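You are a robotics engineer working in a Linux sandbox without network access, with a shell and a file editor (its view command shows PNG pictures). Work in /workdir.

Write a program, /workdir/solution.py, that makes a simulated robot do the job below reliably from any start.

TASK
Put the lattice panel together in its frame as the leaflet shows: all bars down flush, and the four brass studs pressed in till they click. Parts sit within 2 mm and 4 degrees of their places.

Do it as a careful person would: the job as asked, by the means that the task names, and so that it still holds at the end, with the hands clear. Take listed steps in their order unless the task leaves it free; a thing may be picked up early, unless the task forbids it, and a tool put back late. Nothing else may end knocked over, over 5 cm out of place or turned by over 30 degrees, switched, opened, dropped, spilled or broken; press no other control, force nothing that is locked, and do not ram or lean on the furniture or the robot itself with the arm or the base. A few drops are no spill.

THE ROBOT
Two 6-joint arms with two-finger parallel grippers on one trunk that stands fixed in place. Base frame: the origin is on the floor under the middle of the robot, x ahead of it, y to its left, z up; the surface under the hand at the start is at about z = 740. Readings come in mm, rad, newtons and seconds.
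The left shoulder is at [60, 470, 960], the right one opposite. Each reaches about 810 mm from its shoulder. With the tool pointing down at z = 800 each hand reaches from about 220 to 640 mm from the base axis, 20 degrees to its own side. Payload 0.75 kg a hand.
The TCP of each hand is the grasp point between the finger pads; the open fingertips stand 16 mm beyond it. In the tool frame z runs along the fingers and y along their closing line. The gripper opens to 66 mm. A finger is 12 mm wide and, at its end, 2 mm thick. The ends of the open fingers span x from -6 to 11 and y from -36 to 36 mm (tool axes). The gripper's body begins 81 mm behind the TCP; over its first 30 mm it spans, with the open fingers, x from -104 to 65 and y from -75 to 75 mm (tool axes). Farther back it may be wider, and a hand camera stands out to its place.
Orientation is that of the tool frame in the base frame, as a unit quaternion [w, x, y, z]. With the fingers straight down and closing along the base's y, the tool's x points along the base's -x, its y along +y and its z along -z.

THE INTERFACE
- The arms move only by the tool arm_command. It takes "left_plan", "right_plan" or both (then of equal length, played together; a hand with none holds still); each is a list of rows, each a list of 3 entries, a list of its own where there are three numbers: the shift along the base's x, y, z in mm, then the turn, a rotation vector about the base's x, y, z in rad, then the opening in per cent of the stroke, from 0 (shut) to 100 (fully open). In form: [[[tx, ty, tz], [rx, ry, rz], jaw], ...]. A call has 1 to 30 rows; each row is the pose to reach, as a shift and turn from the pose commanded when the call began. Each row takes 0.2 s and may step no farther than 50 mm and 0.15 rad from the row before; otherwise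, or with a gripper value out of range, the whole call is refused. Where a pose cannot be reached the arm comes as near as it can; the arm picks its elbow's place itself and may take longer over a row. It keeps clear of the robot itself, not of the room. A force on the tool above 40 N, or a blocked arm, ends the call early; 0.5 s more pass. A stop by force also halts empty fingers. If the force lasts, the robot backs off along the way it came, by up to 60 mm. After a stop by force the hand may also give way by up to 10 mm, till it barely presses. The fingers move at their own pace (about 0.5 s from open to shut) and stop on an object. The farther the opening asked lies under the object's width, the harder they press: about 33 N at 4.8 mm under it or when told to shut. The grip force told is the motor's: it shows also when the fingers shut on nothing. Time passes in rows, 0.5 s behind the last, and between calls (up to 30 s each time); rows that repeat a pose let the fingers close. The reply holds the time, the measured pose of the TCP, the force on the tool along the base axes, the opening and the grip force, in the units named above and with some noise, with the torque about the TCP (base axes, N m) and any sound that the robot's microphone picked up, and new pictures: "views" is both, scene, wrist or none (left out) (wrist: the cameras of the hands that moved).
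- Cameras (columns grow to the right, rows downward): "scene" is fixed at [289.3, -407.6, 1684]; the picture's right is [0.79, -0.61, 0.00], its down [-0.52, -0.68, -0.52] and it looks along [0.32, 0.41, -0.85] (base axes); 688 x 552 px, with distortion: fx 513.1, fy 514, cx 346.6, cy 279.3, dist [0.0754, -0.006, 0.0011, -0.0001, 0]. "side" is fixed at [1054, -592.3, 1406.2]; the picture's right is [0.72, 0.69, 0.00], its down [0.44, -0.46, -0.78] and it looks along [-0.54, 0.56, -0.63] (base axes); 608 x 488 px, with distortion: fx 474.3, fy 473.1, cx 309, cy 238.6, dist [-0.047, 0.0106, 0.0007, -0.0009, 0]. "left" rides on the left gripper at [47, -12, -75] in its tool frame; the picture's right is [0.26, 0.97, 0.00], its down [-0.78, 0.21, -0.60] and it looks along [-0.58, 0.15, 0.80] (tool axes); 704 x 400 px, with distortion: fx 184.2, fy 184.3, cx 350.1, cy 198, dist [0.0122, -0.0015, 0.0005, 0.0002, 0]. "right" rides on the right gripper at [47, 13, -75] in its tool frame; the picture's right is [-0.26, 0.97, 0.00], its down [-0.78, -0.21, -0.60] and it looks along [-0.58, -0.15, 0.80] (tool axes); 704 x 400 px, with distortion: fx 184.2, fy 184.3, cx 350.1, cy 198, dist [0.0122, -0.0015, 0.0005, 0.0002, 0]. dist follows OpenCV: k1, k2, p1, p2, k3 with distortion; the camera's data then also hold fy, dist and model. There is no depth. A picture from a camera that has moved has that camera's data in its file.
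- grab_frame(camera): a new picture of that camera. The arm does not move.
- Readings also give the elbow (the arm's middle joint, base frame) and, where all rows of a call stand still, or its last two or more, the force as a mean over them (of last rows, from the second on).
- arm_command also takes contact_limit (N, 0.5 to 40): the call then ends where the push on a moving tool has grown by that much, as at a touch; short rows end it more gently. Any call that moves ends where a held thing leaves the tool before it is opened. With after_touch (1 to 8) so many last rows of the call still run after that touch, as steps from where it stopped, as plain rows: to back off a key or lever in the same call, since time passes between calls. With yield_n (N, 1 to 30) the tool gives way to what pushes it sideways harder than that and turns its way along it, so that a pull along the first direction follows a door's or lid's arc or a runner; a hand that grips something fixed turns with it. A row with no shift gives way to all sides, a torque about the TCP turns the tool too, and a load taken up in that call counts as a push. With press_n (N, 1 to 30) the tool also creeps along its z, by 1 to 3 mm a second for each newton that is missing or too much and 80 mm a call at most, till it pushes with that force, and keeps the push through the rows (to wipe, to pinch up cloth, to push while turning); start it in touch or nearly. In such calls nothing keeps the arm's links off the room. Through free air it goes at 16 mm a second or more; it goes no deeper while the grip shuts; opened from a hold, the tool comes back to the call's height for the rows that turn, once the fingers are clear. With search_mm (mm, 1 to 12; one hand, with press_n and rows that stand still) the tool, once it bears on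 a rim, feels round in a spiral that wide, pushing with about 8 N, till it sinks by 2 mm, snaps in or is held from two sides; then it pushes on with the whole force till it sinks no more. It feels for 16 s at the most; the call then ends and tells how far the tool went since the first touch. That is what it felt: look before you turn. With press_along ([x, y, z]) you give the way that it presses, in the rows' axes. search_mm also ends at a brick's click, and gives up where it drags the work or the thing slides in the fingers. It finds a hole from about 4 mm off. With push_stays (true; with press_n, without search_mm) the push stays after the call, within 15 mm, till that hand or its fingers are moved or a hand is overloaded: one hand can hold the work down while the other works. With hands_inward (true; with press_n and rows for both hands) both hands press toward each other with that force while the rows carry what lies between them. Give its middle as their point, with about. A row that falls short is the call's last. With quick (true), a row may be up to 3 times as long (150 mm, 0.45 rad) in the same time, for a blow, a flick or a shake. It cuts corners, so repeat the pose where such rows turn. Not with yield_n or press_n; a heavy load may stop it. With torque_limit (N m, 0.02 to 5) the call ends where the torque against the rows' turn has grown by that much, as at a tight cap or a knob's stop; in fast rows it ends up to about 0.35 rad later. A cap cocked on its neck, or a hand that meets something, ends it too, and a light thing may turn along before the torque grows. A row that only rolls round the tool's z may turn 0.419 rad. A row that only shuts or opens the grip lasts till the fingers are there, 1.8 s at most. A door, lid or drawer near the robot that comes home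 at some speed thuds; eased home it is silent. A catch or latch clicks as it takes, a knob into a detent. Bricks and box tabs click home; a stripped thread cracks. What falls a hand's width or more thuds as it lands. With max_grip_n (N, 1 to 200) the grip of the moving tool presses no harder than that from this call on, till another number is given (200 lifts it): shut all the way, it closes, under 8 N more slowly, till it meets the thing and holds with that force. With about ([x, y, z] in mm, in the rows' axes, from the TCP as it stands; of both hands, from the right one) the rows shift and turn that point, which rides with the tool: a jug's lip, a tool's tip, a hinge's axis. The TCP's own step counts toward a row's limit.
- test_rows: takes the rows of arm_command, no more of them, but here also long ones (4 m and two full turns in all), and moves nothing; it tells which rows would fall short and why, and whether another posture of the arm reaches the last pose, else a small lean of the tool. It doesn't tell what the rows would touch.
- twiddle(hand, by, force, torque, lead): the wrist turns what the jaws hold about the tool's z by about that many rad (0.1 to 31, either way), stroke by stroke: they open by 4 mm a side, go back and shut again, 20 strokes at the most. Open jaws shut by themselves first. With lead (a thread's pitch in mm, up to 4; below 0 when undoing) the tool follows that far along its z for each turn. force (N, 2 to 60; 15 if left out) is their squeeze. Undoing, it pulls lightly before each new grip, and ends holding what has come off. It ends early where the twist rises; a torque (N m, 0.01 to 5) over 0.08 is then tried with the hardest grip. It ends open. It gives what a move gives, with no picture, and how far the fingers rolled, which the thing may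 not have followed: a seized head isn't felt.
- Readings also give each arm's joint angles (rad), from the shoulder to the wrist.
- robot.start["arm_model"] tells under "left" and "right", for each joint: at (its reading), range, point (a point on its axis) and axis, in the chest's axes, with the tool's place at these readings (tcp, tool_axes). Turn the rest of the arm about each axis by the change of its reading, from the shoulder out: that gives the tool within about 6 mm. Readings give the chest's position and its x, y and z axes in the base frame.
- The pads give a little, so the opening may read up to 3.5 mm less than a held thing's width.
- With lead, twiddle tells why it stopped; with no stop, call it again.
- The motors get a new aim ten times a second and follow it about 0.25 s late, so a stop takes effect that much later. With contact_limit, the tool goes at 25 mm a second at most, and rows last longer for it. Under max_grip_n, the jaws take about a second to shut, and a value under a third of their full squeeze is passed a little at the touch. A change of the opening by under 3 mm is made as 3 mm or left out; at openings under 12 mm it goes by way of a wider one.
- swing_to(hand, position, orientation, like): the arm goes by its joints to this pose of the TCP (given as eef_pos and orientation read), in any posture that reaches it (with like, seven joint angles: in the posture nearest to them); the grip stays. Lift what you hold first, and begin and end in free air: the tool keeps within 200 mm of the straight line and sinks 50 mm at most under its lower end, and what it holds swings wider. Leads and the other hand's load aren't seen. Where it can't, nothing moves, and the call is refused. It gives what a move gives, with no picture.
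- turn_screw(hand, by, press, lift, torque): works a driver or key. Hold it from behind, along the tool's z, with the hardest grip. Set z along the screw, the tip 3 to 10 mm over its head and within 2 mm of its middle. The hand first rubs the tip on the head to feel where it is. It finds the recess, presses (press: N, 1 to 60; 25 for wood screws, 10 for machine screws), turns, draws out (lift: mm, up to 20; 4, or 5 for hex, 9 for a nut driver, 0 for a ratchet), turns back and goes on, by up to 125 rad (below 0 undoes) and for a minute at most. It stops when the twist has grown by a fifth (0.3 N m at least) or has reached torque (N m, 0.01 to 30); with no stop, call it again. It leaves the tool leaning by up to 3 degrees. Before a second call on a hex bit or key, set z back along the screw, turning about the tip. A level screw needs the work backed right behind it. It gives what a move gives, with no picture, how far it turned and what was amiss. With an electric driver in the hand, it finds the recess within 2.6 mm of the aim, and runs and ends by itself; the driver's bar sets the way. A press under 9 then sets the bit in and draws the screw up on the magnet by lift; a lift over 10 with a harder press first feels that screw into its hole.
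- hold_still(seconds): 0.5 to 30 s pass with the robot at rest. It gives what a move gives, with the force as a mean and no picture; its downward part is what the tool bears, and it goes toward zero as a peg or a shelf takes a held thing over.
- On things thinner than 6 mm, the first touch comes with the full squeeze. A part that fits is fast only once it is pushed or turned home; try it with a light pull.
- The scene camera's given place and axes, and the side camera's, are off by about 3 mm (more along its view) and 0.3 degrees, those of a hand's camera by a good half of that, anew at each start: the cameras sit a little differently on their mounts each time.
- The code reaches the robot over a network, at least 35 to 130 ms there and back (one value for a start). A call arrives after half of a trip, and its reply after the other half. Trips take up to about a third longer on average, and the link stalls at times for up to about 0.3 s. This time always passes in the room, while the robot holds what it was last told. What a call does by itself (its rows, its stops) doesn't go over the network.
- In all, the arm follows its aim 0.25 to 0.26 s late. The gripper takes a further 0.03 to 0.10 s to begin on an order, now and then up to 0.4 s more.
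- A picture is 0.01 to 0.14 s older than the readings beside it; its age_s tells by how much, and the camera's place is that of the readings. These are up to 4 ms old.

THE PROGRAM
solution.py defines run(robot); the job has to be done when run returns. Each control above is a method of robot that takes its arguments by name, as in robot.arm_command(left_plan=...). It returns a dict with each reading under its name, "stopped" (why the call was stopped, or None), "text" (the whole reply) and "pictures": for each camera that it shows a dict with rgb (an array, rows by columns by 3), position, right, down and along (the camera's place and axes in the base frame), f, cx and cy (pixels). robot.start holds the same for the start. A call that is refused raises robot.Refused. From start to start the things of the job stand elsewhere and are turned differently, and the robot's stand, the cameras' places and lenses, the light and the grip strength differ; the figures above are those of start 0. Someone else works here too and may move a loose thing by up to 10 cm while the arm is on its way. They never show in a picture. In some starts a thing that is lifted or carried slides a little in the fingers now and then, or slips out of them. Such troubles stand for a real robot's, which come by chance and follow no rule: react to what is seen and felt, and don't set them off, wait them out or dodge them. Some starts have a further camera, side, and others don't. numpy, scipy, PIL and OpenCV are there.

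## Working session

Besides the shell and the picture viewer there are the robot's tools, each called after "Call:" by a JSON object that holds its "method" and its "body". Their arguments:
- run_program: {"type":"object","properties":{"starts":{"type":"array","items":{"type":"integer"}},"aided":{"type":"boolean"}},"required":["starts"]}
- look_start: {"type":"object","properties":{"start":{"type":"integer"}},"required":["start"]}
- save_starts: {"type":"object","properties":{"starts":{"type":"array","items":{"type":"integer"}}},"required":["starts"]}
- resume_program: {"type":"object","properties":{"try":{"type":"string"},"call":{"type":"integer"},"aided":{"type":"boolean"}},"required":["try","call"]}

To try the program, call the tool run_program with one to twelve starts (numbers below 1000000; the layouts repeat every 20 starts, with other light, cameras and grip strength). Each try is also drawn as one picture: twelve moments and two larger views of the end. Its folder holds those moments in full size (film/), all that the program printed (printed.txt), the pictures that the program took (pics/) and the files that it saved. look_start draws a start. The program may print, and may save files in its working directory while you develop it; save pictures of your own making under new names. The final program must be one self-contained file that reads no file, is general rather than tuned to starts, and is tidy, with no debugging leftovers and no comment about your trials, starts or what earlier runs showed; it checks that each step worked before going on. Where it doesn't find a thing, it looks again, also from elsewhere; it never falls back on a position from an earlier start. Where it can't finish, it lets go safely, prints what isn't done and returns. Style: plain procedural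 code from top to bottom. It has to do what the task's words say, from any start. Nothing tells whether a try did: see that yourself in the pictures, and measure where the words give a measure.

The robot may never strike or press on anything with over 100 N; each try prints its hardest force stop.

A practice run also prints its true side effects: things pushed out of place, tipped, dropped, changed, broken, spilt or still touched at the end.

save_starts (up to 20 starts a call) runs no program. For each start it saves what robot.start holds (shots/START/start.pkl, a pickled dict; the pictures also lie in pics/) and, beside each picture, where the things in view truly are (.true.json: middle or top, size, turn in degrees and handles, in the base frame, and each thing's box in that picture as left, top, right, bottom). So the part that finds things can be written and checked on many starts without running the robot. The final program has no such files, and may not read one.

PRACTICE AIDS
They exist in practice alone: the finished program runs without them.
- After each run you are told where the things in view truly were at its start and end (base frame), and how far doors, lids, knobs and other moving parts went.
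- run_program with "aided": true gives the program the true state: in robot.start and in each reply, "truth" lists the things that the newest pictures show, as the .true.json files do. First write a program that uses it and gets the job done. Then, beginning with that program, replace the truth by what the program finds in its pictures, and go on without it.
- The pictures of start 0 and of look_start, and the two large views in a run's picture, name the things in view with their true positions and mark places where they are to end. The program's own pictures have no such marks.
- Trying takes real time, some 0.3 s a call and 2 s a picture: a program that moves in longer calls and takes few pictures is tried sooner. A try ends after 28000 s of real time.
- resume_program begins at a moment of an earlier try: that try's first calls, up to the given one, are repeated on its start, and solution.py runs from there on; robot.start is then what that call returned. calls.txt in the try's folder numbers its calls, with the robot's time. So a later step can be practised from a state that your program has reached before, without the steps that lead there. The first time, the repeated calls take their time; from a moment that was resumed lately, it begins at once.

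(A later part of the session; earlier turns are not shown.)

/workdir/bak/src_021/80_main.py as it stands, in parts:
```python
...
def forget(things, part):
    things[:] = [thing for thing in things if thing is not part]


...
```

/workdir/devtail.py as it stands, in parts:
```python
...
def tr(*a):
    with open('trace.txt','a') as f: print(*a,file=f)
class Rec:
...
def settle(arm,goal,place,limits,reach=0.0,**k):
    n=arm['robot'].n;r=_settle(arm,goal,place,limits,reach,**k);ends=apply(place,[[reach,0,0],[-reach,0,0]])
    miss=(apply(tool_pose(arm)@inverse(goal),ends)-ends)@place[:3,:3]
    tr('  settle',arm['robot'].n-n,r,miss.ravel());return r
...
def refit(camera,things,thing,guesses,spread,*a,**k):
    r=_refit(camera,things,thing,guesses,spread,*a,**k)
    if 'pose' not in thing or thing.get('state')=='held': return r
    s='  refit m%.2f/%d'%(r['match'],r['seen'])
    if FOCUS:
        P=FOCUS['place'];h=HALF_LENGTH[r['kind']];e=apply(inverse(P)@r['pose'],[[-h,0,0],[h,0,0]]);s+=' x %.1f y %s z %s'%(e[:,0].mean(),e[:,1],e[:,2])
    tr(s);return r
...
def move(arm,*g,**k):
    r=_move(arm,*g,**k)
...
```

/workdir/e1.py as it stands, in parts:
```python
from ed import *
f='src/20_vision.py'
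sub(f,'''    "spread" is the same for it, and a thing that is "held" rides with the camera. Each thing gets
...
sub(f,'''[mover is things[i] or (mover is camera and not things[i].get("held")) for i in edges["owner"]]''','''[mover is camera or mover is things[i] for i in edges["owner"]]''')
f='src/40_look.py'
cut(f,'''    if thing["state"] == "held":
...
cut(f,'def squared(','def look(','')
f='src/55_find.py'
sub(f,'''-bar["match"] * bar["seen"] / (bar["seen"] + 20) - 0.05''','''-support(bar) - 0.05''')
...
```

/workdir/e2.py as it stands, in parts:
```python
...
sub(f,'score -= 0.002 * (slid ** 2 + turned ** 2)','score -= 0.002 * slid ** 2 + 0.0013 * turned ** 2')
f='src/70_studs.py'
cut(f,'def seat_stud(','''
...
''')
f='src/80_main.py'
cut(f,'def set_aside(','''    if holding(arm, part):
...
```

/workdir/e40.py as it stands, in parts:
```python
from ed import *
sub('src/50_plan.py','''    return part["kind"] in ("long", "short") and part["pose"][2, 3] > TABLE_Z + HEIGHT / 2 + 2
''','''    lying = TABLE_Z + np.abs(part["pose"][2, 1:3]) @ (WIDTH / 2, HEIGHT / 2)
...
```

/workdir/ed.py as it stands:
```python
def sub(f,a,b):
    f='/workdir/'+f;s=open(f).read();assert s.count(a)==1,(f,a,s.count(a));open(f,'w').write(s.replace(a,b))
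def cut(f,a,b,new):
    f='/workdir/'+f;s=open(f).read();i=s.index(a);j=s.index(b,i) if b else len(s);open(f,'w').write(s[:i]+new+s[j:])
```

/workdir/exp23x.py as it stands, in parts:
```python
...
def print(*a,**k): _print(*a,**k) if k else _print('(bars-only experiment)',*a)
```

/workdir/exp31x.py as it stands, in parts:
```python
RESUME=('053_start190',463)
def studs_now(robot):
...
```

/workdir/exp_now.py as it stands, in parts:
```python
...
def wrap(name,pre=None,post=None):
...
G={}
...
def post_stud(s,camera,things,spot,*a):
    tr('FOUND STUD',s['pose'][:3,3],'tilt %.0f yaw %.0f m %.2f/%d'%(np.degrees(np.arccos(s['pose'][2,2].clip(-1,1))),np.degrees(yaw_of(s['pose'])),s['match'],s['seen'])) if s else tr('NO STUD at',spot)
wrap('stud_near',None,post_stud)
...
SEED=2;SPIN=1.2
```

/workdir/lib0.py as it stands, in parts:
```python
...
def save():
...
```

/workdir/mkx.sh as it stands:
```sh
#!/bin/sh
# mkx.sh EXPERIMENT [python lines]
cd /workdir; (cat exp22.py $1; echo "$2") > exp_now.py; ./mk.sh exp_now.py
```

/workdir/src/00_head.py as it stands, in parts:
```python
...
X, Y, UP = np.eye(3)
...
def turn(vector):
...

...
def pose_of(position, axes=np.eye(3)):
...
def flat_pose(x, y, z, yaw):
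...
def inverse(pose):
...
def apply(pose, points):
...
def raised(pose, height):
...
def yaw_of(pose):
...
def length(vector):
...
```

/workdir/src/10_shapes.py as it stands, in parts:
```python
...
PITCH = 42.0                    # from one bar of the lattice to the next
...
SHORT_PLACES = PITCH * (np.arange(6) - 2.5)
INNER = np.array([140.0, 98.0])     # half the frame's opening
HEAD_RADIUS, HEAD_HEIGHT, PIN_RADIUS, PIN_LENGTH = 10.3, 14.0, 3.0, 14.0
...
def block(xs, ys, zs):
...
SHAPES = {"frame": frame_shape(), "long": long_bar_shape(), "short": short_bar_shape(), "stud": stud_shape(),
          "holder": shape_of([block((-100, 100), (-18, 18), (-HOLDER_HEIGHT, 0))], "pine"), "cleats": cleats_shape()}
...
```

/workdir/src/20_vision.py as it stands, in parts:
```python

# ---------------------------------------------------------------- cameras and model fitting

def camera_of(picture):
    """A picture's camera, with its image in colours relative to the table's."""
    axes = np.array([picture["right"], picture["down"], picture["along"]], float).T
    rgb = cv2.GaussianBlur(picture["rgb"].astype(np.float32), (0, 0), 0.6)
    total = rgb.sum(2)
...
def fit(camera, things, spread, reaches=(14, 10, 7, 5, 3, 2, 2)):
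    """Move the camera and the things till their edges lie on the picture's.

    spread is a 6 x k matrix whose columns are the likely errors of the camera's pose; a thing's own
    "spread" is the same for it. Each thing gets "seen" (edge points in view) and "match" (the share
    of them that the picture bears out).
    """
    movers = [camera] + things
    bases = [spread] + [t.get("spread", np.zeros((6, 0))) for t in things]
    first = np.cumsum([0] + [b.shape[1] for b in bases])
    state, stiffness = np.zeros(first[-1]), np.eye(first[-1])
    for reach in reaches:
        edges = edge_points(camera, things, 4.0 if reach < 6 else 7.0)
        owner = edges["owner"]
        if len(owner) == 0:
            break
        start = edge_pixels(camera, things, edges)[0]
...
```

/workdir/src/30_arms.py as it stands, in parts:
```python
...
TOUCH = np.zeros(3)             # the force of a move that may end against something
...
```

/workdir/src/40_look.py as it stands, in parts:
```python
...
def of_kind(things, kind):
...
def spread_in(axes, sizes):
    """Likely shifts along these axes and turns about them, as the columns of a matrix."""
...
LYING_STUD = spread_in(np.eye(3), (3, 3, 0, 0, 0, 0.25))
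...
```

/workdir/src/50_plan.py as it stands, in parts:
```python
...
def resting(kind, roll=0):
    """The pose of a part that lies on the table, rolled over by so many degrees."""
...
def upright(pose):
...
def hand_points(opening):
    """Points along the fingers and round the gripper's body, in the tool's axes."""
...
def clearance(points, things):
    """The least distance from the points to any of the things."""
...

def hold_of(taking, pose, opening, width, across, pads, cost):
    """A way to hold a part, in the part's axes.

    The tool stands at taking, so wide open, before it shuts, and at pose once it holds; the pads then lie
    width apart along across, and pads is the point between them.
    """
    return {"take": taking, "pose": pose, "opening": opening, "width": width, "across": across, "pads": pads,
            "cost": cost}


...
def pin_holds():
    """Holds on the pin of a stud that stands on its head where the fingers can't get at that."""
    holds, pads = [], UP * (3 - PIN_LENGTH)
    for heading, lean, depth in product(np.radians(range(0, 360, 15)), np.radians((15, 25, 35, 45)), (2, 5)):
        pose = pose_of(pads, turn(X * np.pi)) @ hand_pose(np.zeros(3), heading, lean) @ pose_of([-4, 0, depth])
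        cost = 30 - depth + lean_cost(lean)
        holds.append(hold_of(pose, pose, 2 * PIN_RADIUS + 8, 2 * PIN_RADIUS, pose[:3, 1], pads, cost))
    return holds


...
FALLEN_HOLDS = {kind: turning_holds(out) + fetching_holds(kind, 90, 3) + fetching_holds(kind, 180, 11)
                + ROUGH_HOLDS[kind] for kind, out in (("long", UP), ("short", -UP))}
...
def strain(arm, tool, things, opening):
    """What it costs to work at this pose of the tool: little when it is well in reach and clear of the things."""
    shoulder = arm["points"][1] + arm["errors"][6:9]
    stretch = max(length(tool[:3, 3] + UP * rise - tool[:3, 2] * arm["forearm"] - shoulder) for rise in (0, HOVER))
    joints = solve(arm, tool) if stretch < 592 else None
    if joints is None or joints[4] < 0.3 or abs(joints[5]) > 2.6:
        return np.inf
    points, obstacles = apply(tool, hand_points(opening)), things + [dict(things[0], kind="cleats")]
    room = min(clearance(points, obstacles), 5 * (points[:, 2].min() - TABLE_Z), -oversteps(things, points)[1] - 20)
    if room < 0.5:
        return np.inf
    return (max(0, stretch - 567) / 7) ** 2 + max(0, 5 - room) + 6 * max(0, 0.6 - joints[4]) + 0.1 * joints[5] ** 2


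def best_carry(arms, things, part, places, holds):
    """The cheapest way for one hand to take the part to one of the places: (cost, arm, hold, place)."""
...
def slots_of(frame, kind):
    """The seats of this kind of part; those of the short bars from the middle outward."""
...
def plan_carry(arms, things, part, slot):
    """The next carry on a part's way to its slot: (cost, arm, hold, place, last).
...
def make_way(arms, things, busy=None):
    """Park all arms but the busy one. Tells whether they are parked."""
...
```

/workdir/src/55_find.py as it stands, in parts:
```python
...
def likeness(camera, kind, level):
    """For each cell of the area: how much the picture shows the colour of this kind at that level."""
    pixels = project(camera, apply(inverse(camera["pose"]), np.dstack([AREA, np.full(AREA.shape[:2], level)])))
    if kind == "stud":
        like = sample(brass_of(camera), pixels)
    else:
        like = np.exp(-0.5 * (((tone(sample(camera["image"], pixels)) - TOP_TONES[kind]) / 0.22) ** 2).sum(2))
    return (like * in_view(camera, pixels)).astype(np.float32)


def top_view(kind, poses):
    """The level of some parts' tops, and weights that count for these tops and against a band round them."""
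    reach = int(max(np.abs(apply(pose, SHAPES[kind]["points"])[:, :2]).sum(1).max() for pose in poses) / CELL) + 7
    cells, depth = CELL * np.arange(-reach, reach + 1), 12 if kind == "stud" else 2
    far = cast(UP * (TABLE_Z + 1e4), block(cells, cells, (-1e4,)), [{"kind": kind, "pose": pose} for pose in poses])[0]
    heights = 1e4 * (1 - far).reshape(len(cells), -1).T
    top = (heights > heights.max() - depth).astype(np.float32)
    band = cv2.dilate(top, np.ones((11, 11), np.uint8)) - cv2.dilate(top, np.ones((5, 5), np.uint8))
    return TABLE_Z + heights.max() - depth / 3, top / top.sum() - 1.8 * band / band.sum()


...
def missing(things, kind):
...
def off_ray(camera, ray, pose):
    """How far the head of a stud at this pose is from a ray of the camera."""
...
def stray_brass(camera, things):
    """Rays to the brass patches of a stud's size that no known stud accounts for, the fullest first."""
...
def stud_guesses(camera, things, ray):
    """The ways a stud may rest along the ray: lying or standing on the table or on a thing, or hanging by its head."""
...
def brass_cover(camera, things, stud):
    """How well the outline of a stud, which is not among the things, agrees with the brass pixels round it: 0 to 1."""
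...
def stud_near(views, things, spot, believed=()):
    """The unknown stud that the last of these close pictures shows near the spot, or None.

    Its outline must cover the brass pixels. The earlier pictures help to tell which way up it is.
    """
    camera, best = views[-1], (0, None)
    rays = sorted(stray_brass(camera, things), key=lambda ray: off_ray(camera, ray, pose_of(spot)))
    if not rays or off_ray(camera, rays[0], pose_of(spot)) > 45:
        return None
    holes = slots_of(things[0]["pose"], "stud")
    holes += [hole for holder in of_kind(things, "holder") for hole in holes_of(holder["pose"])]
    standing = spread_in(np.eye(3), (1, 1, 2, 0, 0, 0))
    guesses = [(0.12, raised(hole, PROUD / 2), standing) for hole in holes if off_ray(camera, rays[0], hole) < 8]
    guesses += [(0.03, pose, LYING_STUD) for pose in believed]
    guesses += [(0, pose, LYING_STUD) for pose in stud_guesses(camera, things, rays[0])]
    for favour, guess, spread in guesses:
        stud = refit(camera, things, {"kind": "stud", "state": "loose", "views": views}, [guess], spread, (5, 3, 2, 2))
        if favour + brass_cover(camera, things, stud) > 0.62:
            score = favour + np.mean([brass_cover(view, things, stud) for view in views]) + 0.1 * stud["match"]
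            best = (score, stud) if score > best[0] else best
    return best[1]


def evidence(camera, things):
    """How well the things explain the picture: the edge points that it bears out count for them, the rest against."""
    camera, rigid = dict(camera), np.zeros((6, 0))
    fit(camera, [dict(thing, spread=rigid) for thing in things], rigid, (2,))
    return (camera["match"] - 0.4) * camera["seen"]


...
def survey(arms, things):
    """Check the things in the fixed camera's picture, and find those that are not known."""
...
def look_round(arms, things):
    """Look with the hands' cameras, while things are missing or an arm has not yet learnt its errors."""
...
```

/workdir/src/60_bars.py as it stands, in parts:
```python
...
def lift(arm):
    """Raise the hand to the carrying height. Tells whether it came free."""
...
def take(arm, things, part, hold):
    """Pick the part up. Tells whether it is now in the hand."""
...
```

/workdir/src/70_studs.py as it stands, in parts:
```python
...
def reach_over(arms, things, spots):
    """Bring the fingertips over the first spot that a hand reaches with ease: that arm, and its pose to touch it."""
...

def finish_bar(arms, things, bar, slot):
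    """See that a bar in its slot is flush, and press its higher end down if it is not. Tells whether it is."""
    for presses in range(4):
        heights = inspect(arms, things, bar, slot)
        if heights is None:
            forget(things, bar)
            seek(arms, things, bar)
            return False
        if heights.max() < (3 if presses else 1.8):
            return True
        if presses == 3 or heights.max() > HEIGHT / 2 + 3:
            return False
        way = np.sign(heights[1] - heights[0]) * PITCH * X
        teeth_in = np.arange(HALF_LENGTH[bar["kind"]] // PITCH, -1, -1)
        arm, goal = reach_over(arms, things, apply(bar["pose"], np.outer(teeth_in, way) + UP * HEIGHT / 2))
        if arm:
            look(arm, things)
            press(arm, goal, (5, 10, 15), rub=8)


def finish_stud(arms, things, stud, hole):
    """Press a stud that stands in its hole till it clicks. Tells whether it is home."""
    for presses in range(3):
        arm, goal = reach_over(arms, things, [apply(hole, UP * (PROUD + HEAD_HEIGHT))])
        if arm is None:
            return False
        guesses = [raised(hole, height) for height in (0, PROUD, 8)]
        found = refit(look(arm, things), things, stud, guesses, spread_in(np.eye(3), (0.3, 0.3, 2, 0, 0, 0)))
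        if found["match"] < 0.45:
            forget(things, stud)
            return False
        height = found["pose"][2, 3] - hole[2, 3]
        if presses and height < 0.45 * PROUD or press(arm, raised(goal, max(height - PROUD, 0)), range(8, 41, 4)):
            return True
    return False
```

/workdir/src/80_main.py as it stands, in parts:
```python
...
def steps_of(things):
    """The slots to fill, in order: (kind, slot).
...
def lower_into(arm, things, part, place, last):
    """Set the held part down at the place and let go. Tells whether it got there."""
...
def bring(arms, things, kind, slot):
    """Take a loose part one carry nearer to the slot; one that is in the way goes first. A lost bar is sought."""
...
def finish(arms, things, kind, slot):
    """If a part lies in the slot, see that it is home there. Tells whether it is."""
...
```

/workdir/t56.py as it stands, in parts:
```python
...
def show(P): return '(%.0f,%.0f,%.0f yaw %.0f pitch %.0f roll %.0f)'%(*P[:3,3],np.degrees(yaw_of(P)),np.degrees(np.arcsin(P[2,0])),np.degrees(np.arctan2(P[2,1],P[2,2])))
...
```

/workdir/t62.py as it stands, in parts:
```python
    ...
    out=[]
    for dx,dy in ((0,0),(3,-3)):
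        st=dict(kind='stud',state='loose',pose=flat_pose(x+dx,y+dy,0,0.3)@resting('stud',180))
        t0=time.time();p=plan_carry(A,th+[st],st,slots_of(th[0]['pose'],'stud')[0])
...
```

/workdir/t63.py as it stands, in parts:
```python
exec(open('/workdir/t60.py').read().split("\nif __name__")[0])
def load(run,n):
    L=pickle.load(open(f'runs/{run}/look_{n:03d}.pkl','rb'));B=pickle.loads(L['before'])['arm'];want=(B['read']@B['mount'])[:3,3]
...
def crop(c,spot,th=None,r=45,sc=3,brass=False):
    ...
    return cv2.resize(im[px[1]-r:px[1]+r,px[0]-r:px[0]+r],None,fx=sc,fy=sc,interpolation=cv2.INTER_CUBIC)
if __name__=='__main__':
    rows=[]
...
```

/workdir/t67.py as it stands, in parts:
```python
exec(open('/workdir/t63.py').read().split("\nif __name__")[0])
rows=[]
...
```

```bash
cd /workdir; grep -nE "^  look|FOUND|NO STUD" runs/061_start190/trace.txt | awk '/look/{l=l" "$3$4} !/look/{print l, $0; l=""}' | cut -c1-130 | head; cat > t68.py <<'E'
exec(open('/workdir/t63.py').read().split("\nif __name__")[0])
def report(run,ns,spot):
    V=[load(run,n) for n in ns];th=V[-1][1]['things'];th=[t for t in th if t['kind']!='stud' or t['state']!='loose'];c=V[-1][0]
    rays=sorted(stray_brass(c,th),key=lambda r:off_ray(c,r,pose_of(np.array(spot)-UP*7)));res={}
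    for g in stud_guesses(c,th,rays[0]) if rays else []:
        s=refit(c,th,dict(kind='stud',state='loose'),[g],LYING_STUD,(5,3,2,2));key=(round(np.degrees(np.arccos(g[2,2].clip(-1,1)))/3)*3,round(g[2,3]))
        sc=[brass_cover(v[0],th,s) for v in V]
        if np.mean(sc)>np.mean(res.get(key,(0,))[0]): res[key]=(sc,s['match'],s['seen'],s['pose'],[brass_cover(v[0],th,dict(s,pose=g)) for v in V],g)
    print(run,ns,spot,len(rays))
    for k,v in sorted(res.items(),key=lambda kv:-np.mean(kv[1][0])): print('   ',k,'cover',np.array(v[0]),'before',np.array(v[4]),'m %.2f/%d'%(v[1],v[2]),v[3][:3,3],v[5][:3,3])
    return [np.vstack([crop(v[0],spot,r=40),crop(v[0],spot,r=40,brass=True)]) for v in V]
if __name__=='__main__':
    rows=[]
    for a in sys.argv[3:]: rows+=report(sys.argv[1],eval(a),eval(sys.argv[2]))
    cv2.imwrite('v.png',np.hstack(rows[:6]))
E
```

```text
 467r 484l 486l 10:NO STUD at [613.6  47.8 755. ]
 488l 490l 492l 16:NO STUD at [615.3  47.6 755. ]
 494l 496l 498l 500l 503r 22:FOUND STUD [624.   48.3 750.3] tilt 90 yaw -123 m 0.50/10
```

```bash
cd /workdir; python3 t68.py 061_start190 "(611,47,758)" "(484,486)" "(490,492)" "(500,503)"
```

```text
061_start190 (484, 486) (611, 47, 758) 1
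    (0, 754) cover [0.63 0.46] before [0.63 0.46] m 0.00/14 [611.76  47.93 754.  ] [611.76  47.93 754.  ]
    (90, 750) cover [0.42 0.55] before [0.42 0.55] m 0.00/11 [615.71  39.29 750.3 ] [615.71  39.29 750.3 ]
    (63, 749) cover [0.43 0.53] before [0.43 0.53] m 0.00/7 [620.35  39.04 749.08] [620.35  39.04 749.08]
    (180, 754) cover [0.37 0.53] before [0.33 0.51] m 0.18/17 [618.49  42.17 753.72] [618.82  40.96 753.72]
    (0, 764) cover [0.3  0.33] before [0.26 0.31] m 0.07/28 [602.27  56.44 764.  ] [602.06  57.5  764.  ]
    (90, 774) cover [0.13 0.26] before [0.11 0.26] m 0.08/36 [594.26  59.98 774.3 ] [594.27  60.72 774.3 ]
    (63, 773) cover [0.11 0.25] before [0.06 0.25] m 0.14/29 [598.38  63.94 773.08] [598.14  64.93 773.08]
    (180, 778) cover [0.07 0.24] before [0.06 0.24] m 0.06/36 [594.98  63.6  777.72] [595.55  63.93 777.72]
    (0, 778) cover [0.   0.21] before [0.   0.21] m 0.15/33 [589.01  70.39 778.  ] [588.49  70.9  778.  ]
061_start190 (490, 492) (611, 47, 758) 1
    (0, 754) cover [0.43 0.52] before [0.4  0.51] m 0.07/15 [612.07  47.54 754.  ] [611.56  46.96 754.  ]
    (63, 749) cover [0.24 0.62] before [0.24 0.62] m 0.00/10 [619.83  38.04 749.08] [619.84  38.06 749.08]
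    (90, 750) cover [0.22 0.61] before [0.22 0.61] m 0.00/9 [618.2   36.56 750.3 ] [618.21  36.56 750.3 ]
    (180, 754) cover [0.16 0.56] before [0.18 0.58] m 0.07/14 [617.94  39.07 753.72] [618.28  39.98 753.72]
    (0, 764) cover [0.27 0.37] before [0.25 0.37] m 0.07/30 [602.62  56.29 764.  ] [602.32  56.54 764.  ]
    (90, 774) cover [0.12 0.3 ] before [0.12 0.31] m 0.11/36 [594.46  59.65 774.3 ] [594.85  59.76 774.3 ]
    (63, 773) cover [0.1  0.31] before [0.05 0.3 ] m 0.14/35 [592.84  62.1  773.08] [592.62  63.97 773.08]
    (180, 778) cover [0.06 0.28] before [0.06 0.29] m 0.00/36 [596.79  62.93 777.72] [596.12  62.98 777.72]
    (0, 778) cover [0.   0.25] before [0.   0.24] m 0.19/37 [590.24  69.99 778.  ] [589.39  69.95 778.  ]
061_start190 (500, 503) (611, 47, 758) 1
    (63, 749) cover [0.68 0.58] before [0.64 0.61] m 0.44/9 [621.95  53.1  749.08] [621.46  53.75 749.08]
    (90, 750) cover [0.66 0.59] before [0.58 0.62] m 0.42/12 [625.74  51.28 750.3 ] [625.34  51.5  750.3 ]
    (180, 754) cover [0.65 0.55] before [0.58 0.58] m 0.33/15 [621.64  49.65 753.72] [621.99  50.94 753.72]
    (0, 754) cover [0.62 0.54] before [0.68 0.56] m 0.27/15 [615.21  44.24 754.  ] [613.91  46.53 754.  ]
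    (0, 764) cover [0.34 0.42] before [0.31 0.42] m 0.15/27 [603.08  41.23 764.  ] [602.81  40.48 764.  ]
    (90, 774) cover [0.24 0.37] before [0.19 0.35] m 0.26/35 [594.35  41.83 774.3 ] [594.06  39.66 774.3 ]
    (63, 773) cover [0.26 0.34] before [0.16 0.34] m 0.29/31 [596.05  41.79 773.08] [595.88  39.05 773.08]
    (180, 778) cover [0.16 0.33] before [0.13 0.32] m 0.13/39 [596.07  37.3  777.72] [595.35  36.42 777.72]
    (0, 778) cover [0.03 0.29] before [0.03 0.3 ] m 0.28/32 [587.02  31.92 778.  ] [587.27  32.02 778.  ]
```

View /workdir/v.png

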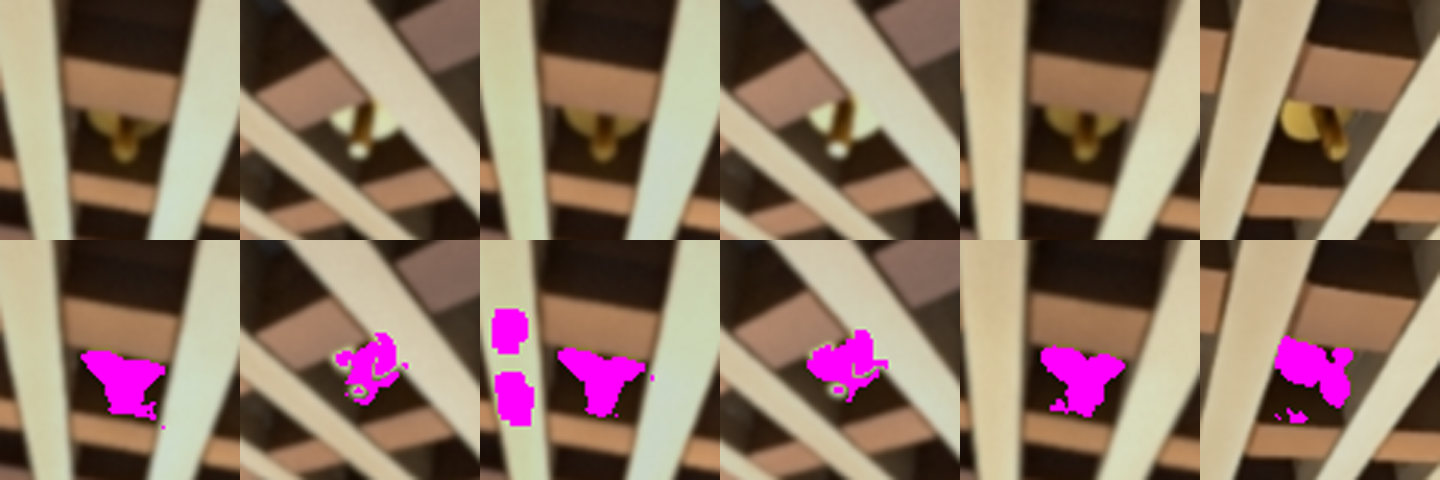

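```bash
cd /workdir; cat > t69.py <<'E'
exec(open('/workdir/t63.py').read().split("\nif __name__")[0])
for n in (484,486,490,492,500,503):
    c,L=load('061_start190',n);th=[t for t in L['things'] if t['kind']!='stud' or t['state']!='loose']
    F=th[0]['pose'];cell=apply(F,[0,42,0]);res=[]
    for d in block(np.arange(-6,7,1.5),np.arange(-6,7,1.5),(0,)):
        res.append((brass_cover(c,th,dict(kind='stud',pose=pose_of(np.r_[cell[:2],0]+d)@resting('stud',180))),*d[:2]))
    print(n,cell,np.array(sorted(res)[::-1][:3]).ravel(),'centre %.2f'%res[40][0],c['pose'][:3,3])
E
python3 t69.py
```

```text
484 [613.82  46.43 752.  ] [0.68 4.5  1.5  0.67 4.5  0.   0.67 6.   1.5 ] centre 0.52 [478.48  57.49 856.35]
486 [613.82  46.43 752.  ] [ 0.57  1.5   0.    0.57  3.   -1.5   0.57  1.5  -1.5 ] centre 0.56 [516.87 141.6  855.36]
490 [613.82  46.43 752.  ] [0.57 4.5  3.   0.57 6.   3.   0.56 4.5  1.5 ] centre 0.37 [481.19  56.82 856.7 ]
492 [613.82  46.43 752.  ] [ 0.61  3.   -4.5   0.6   3.   -3.    0.6   1.5  -1.5 ] centre 0.56 [519.97 141.97 856.67]
500 [613.82  46.43 752.  ] [0.75 4.5  1.5  0.74 3.   1.5  0.72 6.   1.5 ] centre 0.60 [483.09  45.63 856.25]
503 [613.82  46.43 752.  ] [0.68 0.   3.   0.66 0.   1.5  0.66 1.5  3.  ] centre 0.62 [499.89 -15.6  860.23]
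```

```bash
cd /workdir; python3 - <<'E'
from ed import *
sub('src/55_find.py','''    standing = spread_in(np.eye(3), (1, 1, 2, 0, 0, 0))
''','''    cells = [pose_of(cell * [1, 1, 0]) @ resting("stud", 180) for cell in apply(things[0]["pose"], CELL_PLACES)]
    standing = spread_in(np.eye(3), (1, 1, 2, 0, 0, 0))
''')
sub('src/55_find.py','''    guesses += [(0.03, pose''','''    guesses += [(0.15, cell, RIGID) for cell in cells if off_ray(camera, rays[0], cell) < 20]
    guesses += [(0.03, pose''')
sub('src/10_shapes.py','''INNER = np.array''','''CELL_PLACES = PITCH * np.array(list(product(range(-3, 4), range(-2, 3), [0])))
INNER = np.array''')
sub('src/50_plan.py','2 * PIN_RADIUS + 8, 2 * PIN_RADIUS,','2 * PIN_RADIUS + 11, 2 * PIN_RADIUS,')
import re
s=open('src/20_vision.py').read()
s=s.replace('''camera and model fitting''','XX')
s=s.replace('''cameras and model fitting

def camera_of''','''cameras and model fitting

RIGID = np.zeros((6, 0))        # the spread of what may not move in a fit


def camera_of''').replace('t.get("spread", np.zeros((6, 0)))','t.get("spread", RIGID)')
open('src/20_vision.py','w').write(s)
s=open('src/40_look.py').read().replace('np.zeros((6, 0))','RIGID');open('src/40_look.py','w').write(s)
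sub('src/55_find.py','''    camera, rigid = dict(camera), np.zeros((6, 0))
    fit(camera, [dict(thing, spread=rigid) for thing in things], rigid, (2,))''','''    camera = dict(camera)
    fit(camera, [dict(thing, spread=RIGID) for thing in things], RIGID, (2,))''')
E
grep -n "CELL\b" src/*.py | head -20
sed -i 's/for dx,dy in ((0,0),(3,-3)):/for dx,dy in ((0,0),):/; s/flat_pose(x+dx,y+dy,0,0.3)/flat_pose(*apply(th[0]["pose"],[40-y,x-572,0])[:2],0,0)/' t62.py; python3 t62.py | cut -c1-100
cat > t70.py <<'E'
exec(open('/workdir/t63.py').read().split("\nif __name__")[0])
for run,ns,spot in (('061',(484,486),(611,47,755)),('061',(490,492),(611,47,755)),('061',(500,503),(611,47,755)),('060',(493,496),(513,9,755)),('060',(555,558),(545,-57,755)),('059',(824,872),(595,-4,775)),('059',(529,),(553,73,778))):
    V=[load(run+'_start190',n) for n in ns];th=[t for t in V[-1][1]['things'] if t['kind']!='stud' or t['state']!='loose']
    t0=time.time();s=stud_near([v[0] for v in V],th,np.array(spot,float))
    print(ns,spot,s and (s['pose'][:3,3],'tilt %.0f yaw %.0f m %.2f'%(np.degrees(np.arccos(s['pose'][2,2].clip(-1,1))),np.degrees(yaw_of(s['pose'])),s['match']),['%.2f'%brass_cover(v[0],th,s) for v in V]),'%.0fs'%(time.time()-t0),flush=True)
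E
python3 t70.py
```

```text
src/55_find.py:5:CELL = 2.0
src/55_find.py:6:AREA = np.dstack(np.meshgrid(np.arange(170, 900, CELL), np.arange(-600, 640, CELL)))    # the table within reach
src/55_find.py:37:    reach = int(max(np.abs(apply(pose, SHAPES[kind]["points"])[:, :2]).sum(1).max() for pose in poses) / CELL) + 7
src/55_find.py:38:    cells, depth = CELL * np.arange(-reach, reach + 1), 12 if kind == "stud" else 2
['frame', 'holder', 'short', 'short', 'short', 'short', 'long', 'long', 'long', 'long', 'short', 'sh
488 -86 ["75 ('right', 6.0, 26, '(393,46,752 yaw 90 pitch 0 roll 105)')"] 9s
488 -44 ["75 ('right', 6.0, 26, '(393,46,752 yaw 90 pitch 0 roll 105)')"] 8s
488 40 ["80 ('right', 6.0, 31, '(393,46,752 yaw -150 pitch 0 roll 105)')"] 9s
488 124 ["108 ('left', 6.0, 25, '(393,46,754 yaw 45 pitch 0 roll 180)')"] 13s
488 166 ["81 ('left', 6.0, 31, '(393,46,752 yaw 90 pitch 0 roll 105)')"] 15s
530 -86 ["75 ('right', 6.0, 26, '(393,46,752 yaw 90 pitch 0 roll 105)')"] 8s
530 -44 ["75 ('right', 6.0, 26, '(393,46,752 yaw 90 pitch 0 roll 105)')"] 6s
530 40 ["80 ('right', 6.0, 31, '(393,46,752 yaw 90 pitch 0 roll 105)')"] 7s
530 124 ["108 ('left', 6.0, 25, '(393,46,754 yaw -45 pitch 0 roll 180)')"] 10s
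530 166 ["108 ('left', 6.0, 25, '(393,46,754 yaw -45 pitch 0 roll 180)')"] 11s
572 -86 ["78 ('right', 6.0, 26, '(393,46,752 yaw 90 pitch 0 roll 105)')"] 5s
572 -44 ["80 ('right', 6.0, 31, '(393,46,752 yaw 90 pitch 0 roll 105)')"] 5s
572 40 ["86 ('right', 6.0, 31, '(393,-4,752 yaw 45 pitch 0 roll 105)')"] 4s
572 124 ["109 ('left', 6.0, 25, '(393,46,754 yaw -15 pitch 0 roll 180)')"] 8s
572 166 ["108 ('left', 6.0, 25, '(393,46,754 yaw -45 pitch 0 roll 180)')"] 10s
614 -86 ["80 ('right', 6.0, 31, '(393,46,752 yaw 90 pitch 0 roll 105)')"] 4s
614 -44 ["81 ('right', 6.0, 31, '(393,-4,752 yaw 45 pitch 0 roll 105)')"] 3s
614 40 ["115 ('left', 6.0, 31, '(393,46,754 yaw 15 pitch 0 roll 180)')"] 3s
614 124 ["111 ('left', 6.0, 26, '(393,46,754 yaw 0 pitch 0 roll 180)')"] 5s
614 166 ["109 ('left', 6.0, 25, '(393,46,754 yaw -15 pitch 0 roll 180)')"] 8s
656 -86 ["85 ('right', 6.0, 31, '(393,-4,752 yaw 45 pitch 0 roll 105)')"] 3s
656 -44 ['inf None'] 2s
656 40 ['inf None'] 2s
656 124 ["112 ('left', 6.0, 26, '(393,46,754 yaw 45 pitch 0 roll 180)')"] 3s
656 166 ["110 ('left', 6.0, 26, '(393,46,754 yaw 45 pitch 0 roll 180)')"] 5s
(484, 486) (611, 47, 755) (array([613.82,  46.43, 753.72]), 'tilt 180 yaw 0 m 0.00', ['0.52', '0.56']) 4s
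(490, 492) (611, 47, 755) (array([613.82,  46.43, 753.72]), 'tilt 180 yaw 0 m 0.00', ['0.37', '0.56']) 4s
(500, 503) (611, 47, 755) (array([613.82,  46.43, 753.72]), 'tilt 180 yaw 0 m 0.12', ['0.57', '0.62']) 4s
(493, 496) (513, 9, 755) (array([513.91,   8.74, 778.  ]), 'tilt 0 yaw 1 m 0.97', ['0.88', '0.95']) 5s
(555, 558) (545, -57, 755) (array([545.25, -56.84, 778.  ]), 'tilt 0 yaw 1 m 0.71', ['0.88', '0.84']) 5s
(824, 872) (595, -4, 775) (array([593.62,   1.47, 774.3 ]), 'tilt 90 yaw 9 m 0.29', ['0.71', '0.79']) 5s
(529,) (553, 73, 778) (array([553.  ,  73.33, 778.  ]), 'tilt 0 yaw -3 m 0.81', ['0.66']) 4s
```

```bash
cd /workdir; sed -i -E 's/\bCELL\b/GRID/g; s/For each cell of the area/For each point of the area/' src/55_find.py; python3 - <<'E'
from ed import *
sub('src/55_find.py','''    cells, depth = GRID''','''    steps, depth = GRID''')
sub('src/55_find.py','''block(cells, cells, (-1e4,))''','''block(steps, steps, (-1e4,))''')
sub('src/55_find.py','''reshape(len(cells), -1)''','''reshape(len(steps), -1)''')
E
./mkx.sh exp31x.py "SEED=2;SPIN=1.2"
```

```text
(no output)
```

Call:
{"method": "resume_program", "body": {"try": "053_start190", "call": 463, "aided": true}}

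```text
start 190: the program ran to its end; ended at 1748 s after 330 calls; force stops 0; side effects: none; picture: runs/062_start190/film.png
truly, at the start (base frame, mm): long teak bar middle [578.0, -183.0, 752.0], turned 3.0 degrees; long teak bar middle [596.0, -234.0, 752.0], turned -2.0 degrees; long teak bar middle [592.0, -278.0, 752.0], turned -2.0 degrees; long teak bar middle [482.0, -328.0, 752.0], turned -3.0 degrees; short ash bar middle [380.0, 331.0, 752.0], turned -102.0 degrees; short ash bar middle [482.0, 418.0, 752.0], turned -74.0 degrees; short ash bar middle [567.0, 373.0, 752.0], turned -91.0 degrees; short ash bar middle [608.0, 361.0, 752.0], turned -96.0 degrees; short ash bar middle [667.0, 373.0, 752.0], turned -88.0 degrees; short ash bar middle [740.0, 397.0, 752.0], turned -96.0 degrees; brass stud middle [509.0, -380.0, 758.0], turned -90.0 degrees; brass stud middle [561.0, -380.0, 758.0], turned -90.0 degrees; brass stud middle [613.0, -380.0, 758.0], turned -90.0 degrees; brass stud middle [665.0, -380.0, 758.0], turned -90.0 degrees; lattice frame middle [572.0, 40.0, 752.0], turned -90.0 degrees
truly, at the end (base frame, mm): long teak bar middle [508.0, 39.0, 752.0], turned 90.0 degrees; long teak bar middle [550.0, 39.0, 752.0], turned 90.0 degrees; long teak bar middle [592.0, 39.0, 752.0], turned 90.0 degrees; long teak bar middle [634.0, 39.0, 752.0], turned 90.0 degrees; short ash bar middle [572.0, 144.0, 752.0], turned 0.0 degrees; short ash bar middle [571.0, 61.0, 752.0], turned 0.0 degrees; short ash bar middle [571.0, 18.0, 752.0], turned 0.0 degrees; short ash bar middle [571.0, 102.0, 752.0], turned 0.0 degrees; short ash bar middle [571.0, -24.0, 752.0], turned 180.0 degrees; short ash bar middle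 [571.0, -66.0, 752.0], turned 0.0 degrees; brass stud middle [683.0, 192.0, 764.0], turned -11.0 degrees; brass stud middle [461.0, 193.0, 764.0], turned -120.0 degrees; brass stud middle [436.0, -41.0, 751.0], turned 4.0 degrees; brass stud middle [665.0, -380.0, 758.0], turned -90.0 degrees
DROPPED TRUTH [610.0, 42.0, 754.0] yaw -70.0 tilt 172 call 479
FOUND STUD [613.8  46.4 753.7] tilt 180 yaw 0 m 0.08/12
FOUND STUD [613.8  46.4 753.7] tilt 180 yaw 0 m 0.00/22
  TO [392.8  46. ] roll 180 head 0 lean 45 roll -0 False strain 0.4
FOUND STUD [390.1  46.9 753.7] tilt 180 yaw -1 m 0.20/30
FOUND STUD [389.   48.1 753.7] tilt 180 yaw -4 m 1.00/42
  TO [392.8  46. ] roll 105 head -41 lean -24 roll 14 False strain 0.1
FOUND STUD [380.1  56.2 753.7] tilt 180 yaw -2 m 0.68/25
FOUND STUD [381.4  56.7 753.7] tilt 180 yaw -5 m 1.00/44
  TO [392.8  46. ] roll 105 head -41 lean -24 roll 14 False strain 0.1
FOUND STUD [399.7  44.7 750.3] tilt 90 yaw -137 m 0.93/29
FOUND STUD [399.4  44.7 750.3] tilt 90 yaw -137 m 0.84/32
  TO [392.8  46. ] roll 63 head -8 lean -18 roll -13 False strain 0.0
FOUND STUD [401.2  51.5 749.1] tilt 63 yaw -123 m 0.85/26
FOUND STUD [399.9  51.2 749.1] tilt 63 yaw -136 m 0.83/30
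  TO [682.5 199.6] roll 0 head -15 lean 35 roll 0 True strain 0.4
RESULT True call 629
DROPPED TRUTH [471.0, 62.0, 778.0] yaw 99.0 tilt 172 call 648
FOUND STUD [477.5  68.6 774.3] tilt 90 yaw -93 m 0.43/30
FOUND STUD [469.3  68.9 778. ] tilt 0 yaw 0 m 0.00/23
FOUND STUD [475.1  66.6 773.1] tilt 63 yaw -123 m 0.47/30
  took False 30.0
NO STUD at [475.1  66.6 773.1]
  took False 30.0
FOUND STUD [474.3  70.7 773.1] tilt 63 yaw -46 m 0.84/31
FOUND STUD [474.3  70.7 773.1] tilt 63 yaw -46 m 0.00/14
  TO [460.5 199.1] roll 0 head 15 lean 30 roll 0 True strain 0.8
  NOT HOME
FOUND STUD [466.3 198.1 774.3] tilt 90 yaw 119 m 0.55/31
FOUND STUD [470.1 196.9 773.1] tilt 63 yaw 180 m 0.28/25
FOUND STUD [469.9 200.7 777.7] tilt 180 yaw -1 m 0.68/25
  took False 30.0
FOUND STUD [470.  201.1 777.7] tilt 180 yaw -1 m 0.03/29
  TO [392.8  46. ] roll 90 head 30 lean 50 roll -0 False strain 0.4
FOUND STUD [393.8  45.5 750.3] tilt 90 yaw 123 m 0.73/33
FOUND STUD [392.6  45.5 750.3] tilt 90 yaw 124 m 0.85/26
  TO [460.5 199.1] roll 0 head 45 lean 60 roll 0 True strain 0.5
RESULT True call 763
DROPPED TRUTH [436.0, -41.0, 751.0] yaw 4.0 tilt 90 call 780
FOUND STUD [436.8 -34.5 750.3] tilt 90 yaw -174 m 0.42/33
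LOOK ROUND 786
LOOK ROUND 788
LOOK ROUND 789
LOOK ROUND 790
LOOK ROUND 791
LOOK ROUND 792
LOOK ROUND 793
RESULT False call 793
```

```bash
cd /workdir; nproc; cat > t71.py <<'E'
exec(open('/workdir/t56.py').read().split("if __name__")[0])
from multiprocessing import Pool
A,th,_=pickle.load(open('runs/053_start190/state_463.pkl','rb'))
H=of_kind(th,'holder')[0]['pose'];print(show(H))
obst=th+[dict(th[0],kind='cleats')]
def trial(seed):
    d=np.random.default_rng(seed)
    while True:
        st=dict(kind='stud',state='loose',pose=flat_pose(d.uniform(400,720),d.uniform(-430,-100),0,d.uniform(0,6.28))@resting('stud',d.choice([62.5,90])))
        p=apply(inverse(th[0]['pose']),st['pose'][:3,3]);g=clearance(apply(st['pose'],SHAPES['stud']['points']),obst)
        if g>0.01 and not np.all(np.abs(p[:2])<INNER+20): break
    c=plan_carry(A,th+[st],st,slots_of(th[0]['pose'],'stud')[0])[0]
    return g,c,*st['pose'][:2,3],np.degrees(yaw_of(st['pose'])),np.degrees(np.arccos(st['pose'][2,2]))
if __name__=='__main__':
    R=np.array(Pool(4).map(trial,range(160)));np.save('t71.npy',R)
    for a,b in ((0,3),(3,6),(6,10),(10,20),(20,60)):
        m=(R[:,0]>=a)&(R[:,0]<b);print(a,b,m.sum(),'no plan',(R[m,1]>999).sum())
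    print(R[R[:,1]>999])
E
time OMP_NUM_THREADS=1 python3 t71.py
```

```text
2
(588,-373,758 yaw 0 pitch 0 roll 0)
0 3 4 no plan 4
3 6 11 no plan 5
6 10 7 no plan 0
10 20 22 no plan 1
20 60 116 no plan 2
[[   0.33     inf  603.83 -340.97   14.74   62.5 ]
 [  12.01     inf  657.6  -163.38 -174.58   90.  ]
 [   4.21     inf  600.03 -133.92  -80.89   90.  ]
 [   0.8      inf  676.74 -147.75  -68.18   90.  ]
 [   3.72     inf  689.01 -407.67 -117.94   62.5 ]
 [   3.61     inf  689.79 -404.52   98.08   62.5 ]
 [  50.       inf  695.59 -201.37   26.24   90.  ]
 [   5.25     inf  719.24 -147.92   78.33   90.  ]
 [   0.14     inf  592.28 -404.97  126.05   62.5 ]
 [   0.02     inf  545.05 -404.25  110.08   90.  ]
 [   5.49     inf  626.49 -138.93  139.2    90.  ]
 [  20.7      inf  716.64 -171.9  -132.23   90.  ]]
real	1m46.441s
user	3m29.020s
sys	0m0.138s
```

```bash
cd /workdir; python3 - <<'E'
from ed import *
sub('src/70_studs.py','''def finish_bar(arms''','''def roll_free(arms, things, stud):
    """Roll a stud that no hold reaches toward free table under the fingertips. It then has to be found again."""
    forget(things, stud)
    head, ways = apply(stud["pose"], UP * HEAD_HEIGHT / 3), turn(np.outer(np.radians(range(0, 360, 20)), UP)) @ X
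    way = max(ways, key=lambda way: clearance([head + 20 * way], with_cleats(things)) - 3 * way[0])
    arm, goal = reach_over(arms, things, [head + UP * HEAD_RADIUS - 4 * way])
    if arm and move(arm, raised(goal, 4), speed=15):
        settle(arm, raised(goal, 4), pose_of(head), (1, 1, 2))
        move(arm, raised(goal, -1), speed=3, force=TOUCH)
        move(arm, pose_of(22 * way) @ goal, speed=3, force=-3 * UP)
        lift(arm)


def finish_bar(arms''')
sub('src/50_plan.py','''    points, obstacles = apply(tool, hand_points(opening)), things + [dict(things[0], kind="cleats")]
''','''    points, obstacles = apply(tool, hand_points(opening)), with_cleats(things)
''')
sub('src/50_plan.py','''def hold_of(''','''def with_cleats(things):
    return things + [dict(things[0], kind="cleats")]


def hold_of(''')
sub('src/80_main.py','''    if arm is None:
        look_round(arms, things)
''','''    if arm is None and kind == "stud" and parts and not upright(parts[0]["pose"]):
        roll_free(arms, things, parts[0])
    elif arm is None:
        look_round(arms, things)
''')
E
cat > exp32x.py <<'E'
exec(open('/workdir/exp31x.py').read().split('def run')[0])
wrap('roll_free',lambda arms,things,s:tr('ROLL FREE',arms[0]['robot'].n,s['pose'][:3,3]),lambda r,arms,things,s:(make_way(arms,things),[tr('NOW TRUTH',t['centre'],'yaw',t['yaw'],'tilt',t.get('tilt')) for t in studs_now(arms[0]['robot']) if length(np.array(t['centre'])-s['pose'][:3,3])<70 and t.get('tilt')]))
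def run(robot):
    robot=Rec(robot);DICE=np.random.default_rng(SEED)
    arms,things,robot.n=_pickle.load(open('/workdir/runs/%s/state_%03d.pkl'%RESUME,'rb'));G['arms']=arms
    for a in arms: a['robot']=robot
    holes=[s for k,s in steps_of(things) if k=='stud'][::-1];spare=of_kind(things,'stud')
    for t in spare: t['state']='fixed'
    for part,hole,(wall,out,roll,dyaw) in zip(spare,holes,CASES):
        part['state']='loose';make_way(arms,things);out=np.r_[out,0.];wall=np.r_[wall,0.];yaw=np.arctan2(out[1],out[0])+np.radians(dyaw)
        places=[(0,flat_pose(*(wall+out*30),yaw+k*np.pi)@resting('stud',roll)) for k in (0,1)]
        _,arm,hold,place=best_carry(arms,things,part,places,FALLEN_HOLDS['stud'])
        if hold is None or not take(arm,things,part,hold): tr('NO TAKE');part['state']='fixed';continue
        lower_into(arm,things,part,place,False)
        arm,goal=reach_over(arms,things,[apply(place,UP*4)+out*24+UP*2])
        if arm: move(arm,goal,speed=12);move(arm,pose_of(-out*29)@goal,speed=2);move(arm,pose_of(-out*20)@goal,speed=4);lift(arm)
        make_way(arms,things)
        for t in studs_now(robot):
            if t.get('tilt'): tr('DROPPED TRUTH',t['centre'],'yaw',t['yaw'],'tilt',t.get('tilt'),'call',robot.n)
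        r=False
        for _ in range(7):
            r=finish(arms,things,'stud',hole)
            if r or G.get('rounds',0)>=2: break
            survey(arms,things);G['rounds']=G.get('rounds',0)+bool(missing(things,'stud'));bring(arms,things,'stud',hole)
        G['rounds']=0;tr('RESULT',r,'call',robot.n)
        if not r: break
    make_way(arms,things);tr('END')
    print(*[l[:110] for l in open('trace.txt') if l.startswith(('DROPPED','ROLL','NOW','RESULT','FOUND','NO ','LOOK R','  took F','  NOT H','  LOWER','  TO','   STOP'))],sep='')
E
python3 - <<'E'
a=open('/workdir/exp31x.py').read().split('def run')[0];s=open('/workdir/exp32x.py').read().split('\n',1)[1];open('/workdir/exp32x.py','w').write(a+s)
E
./mkx.sh exp32x.py "SEED=1;CASES=[((448,0),(-1,0),90,0),((560,-120),(0,-1),90,0),((560,-120),(0,-1),62.5,10),((448,60),(-1,0),62.5,-20)]"
```

```text
(no output)
```

Call:
{"method": "resume_program", "body": {"try": "053_start190", "call": 463, "aided": true}}

```text
start 190: the program ran to its end; ended at 1844 s after 455 calls; force stops 0; side effects: none; picture: runs/063_start190/film.png
truly, at the start (base frame, mm): long teak bar middle [578.0, -183.0, 752.0], turned 3.0 degrees; long teak bar middle [596.0, -234.0, 752.0], turned -2.0 degrees; long teak bar middle [592.0, -278.0, 752.0], turned -2.0 degrees; long teak bar middle [482.0, -328.0, 752.0], turned -3.0 degrees; short ash bar middle [380.0, 331.0, 752.0], turned -102.0 degrees; short ash bar middle [482.0, 418.0, 752.0], turned -74.0 degrees; short ash bar middle [567.0, 373.0, 752.0], turned -91.0 degrees; short ash bar middle [608.0, 361.0, 752.0], turned -96.0 degrees; short ash bar middle [667.0, 373.0, 752.0], turned -88.0 degrees; short ash bar middle [740.0, 397.0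, 752.0], turned -96.0 degrees; brass stud middle [509.0, -380.0, 758.0], turned -90.0 degrees; brass stud middle [561.0, -380.0, 758.0], turned -90.0 degrees; brass stud middle [613.0, -380.0, 758.0], turned -90.0 degrees; brass stud middle [665.0, -380.0, 758.0], turned -90.0 degrees; lattice frame middle [572.0, 40.0, 752.0], turned -90.0 degrees
truly, at the end (base frame, mm): long teak bar middle [510.0, 41.0, 752.0], turned 90.0 degrees; long teak bar middle [552.0, 41.0, 752.0], turned 90.0 degrees; long teak bar middle [594.0, 41.0, 752.0], turned 90.0 degrees; long teak bar middle [636.0, 41.0, 752.0], turned 90.0 degrees; short ash bar middle [573.0, 146.0, 752.0], turned 0.0 degrees; short ash bar middle [573.0, 62.0, 752.0], turned 0.0 degrees; short ash bar middle [573.0, 20.0, 752.0], turned 0.0 degrees; short ash bar middle [573.0, 104.0, 752.0], turned 0.0 degrees; short ash bar middle [573.0, -22.0, 752.0], turned 180.0 degrees; short ash bar middle [573.0, -64.0, 752.0], turned 0.0 degrees; brass stud middle [462.0, -112.0, 764.0], turned -77.0 degrees; brass stud middle [684.0, -113.0, 764.0], turned 0.0 degrees; brass stud middle [462.0, 194.0, 764.0], turned 58.0 degrees; brass stud middle [684.0, 193.0, 764.0], turned -79.0 degrees
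 750.0] yaw 175.0 tilt 90 call 489
FOUND STUD [435.4  -1.1 750.3] tilt 90 yaw -6 m 0.68/25
ROLL FREE 495 [435.4  -1.1 750.3]
NOW TRUTH [424.0, -7.0, 750.0] yaw 177.0 tilt 90
FOUND STUD [424.4  -0.5 750.3] tilt 90 yaw -4 m 0.72/25
FOUND STUD [424.3  -0.5 750.3] tilt 90 yaw -4 m 0.84/31
  TO [392.8  46. ] roll 63 head 157 lean -18 roll -13 False strain 0.2
FOUND STUD [393.8  45.8 749.1] tilt 63 yaw 62 m 0.72/39
FOUND STUD [393.5  46.  749.1] tilt 63 yaw 63 m 1.00/28
  TO [ 461.1 -106.9] roll 0 head -30 lean 50 roll 0 True strain 0.4
RESULT True call 583
  TO [ 560. -150.] roll 90 head -180 lean -40 roll -0 False strain 3.0
DROPPED TRUTH [557.0, -142.0, 750.0] yaw -84.0 tilt 90 call 611
FOUND STUD [ 557.2 -136.1  750.3] tilt 90 yaw -85 m 0.84/31
ROLL FREE 616 [ 557.2 -136.1  750.3]
NOW TRUTH [558.0, -141.0, 751.0] yaw -91.0 tilt 90
FOUND STUD [ 558.  -135.9  750.3] tilt 90 yaw -91 m 0.81/27
ROLL FREE 630 [ 558.  -135.9  750.3]
NOW TRUTH [556.0, -152.0, 750.0] yaw 88.0 tilt 90
FOUND STUD [ 556.6 -147.1  750.3] tilt 90 yaw -91 m 0.88/32
FOUND STUD [ 556.7 -146.8  750.3] tilt 90 yaw -92 m 0.91/33
  TO [392.8  46. ] roll 63 head -37 lean -18 roll 13 False strain 0.2
FOUND STUD [389.1  49.1 750.3] tilt 90 yaw -120 m 0.93/30
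FOUND STUD [388.8  49.1 750.3] tilt 90 yaw -120 m 0.91/33
  TO [392.8  46. ] roll 63 head -8 lean -18 roll -13 False strain 0.0
FOUND STUD [393.4  45.  749.1] tilt 63 yaw -107 m 1.00/24
FOUND STUD [392.4  44.9 749.1] tilt 63 yaw -105 m 0.95/22
  TO [ 683.1 -106.4] roll 0 head 30 lean 45 roll 0 True strain 2.5
RESULT True call 733
  TO [ 560. -150.] roll 63 head -163 lean -37 roll 13 False strain 1.0
DROPPED TRUTH [554.0, -144.0, 750.0] yaw -81.0 tilt 90 call 763
FOUND STUD [ 553.2 -138.5  750.3] tilt 90 yaw -81 m 0.83/30
FOUND STUD [ 553.5 -138.2  750.3] tilt 90 yaw -81 m 0.91/35
  TO [392.8  46. ] roll 63 head -37 lean -8 roll 13 False strain 0.2
FOUND STUD [390.8  47.3 750.3] tilt 90 yaw -120 m 0.97/29
FOUND STUD [390.2  47.5 750.3] tilt 90 yaw -119 m 0.66/29
  TO [460.5 199.1] roll 0 head 45 lean 50 roll 0 True strain 1.3
RESULT True call 833
  TO [418.  60.] roll 63 head 109 lean 4 roll -50 False strain 1.2
DROPPED TRUTH [431.0, 63.0, 749.0] yaw -88.0 tilt 60 call 864
FOUND STUD [433.6  66.  749.1] tilt 63 yaw -94 m 0.71/24
FOUND STUD [430.8  69.6 749.1] tilt 63 yaw -24 m 0.96/24
  took False 30.0
FOUND STUD [430.9  69.4 749.1] tilt 63 yaw -25 m 0.81/21
  TO [682.5 199.6] roll 0 head -60 lean 45 roll 0 True strain 1.2
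RESULT True call 917
```

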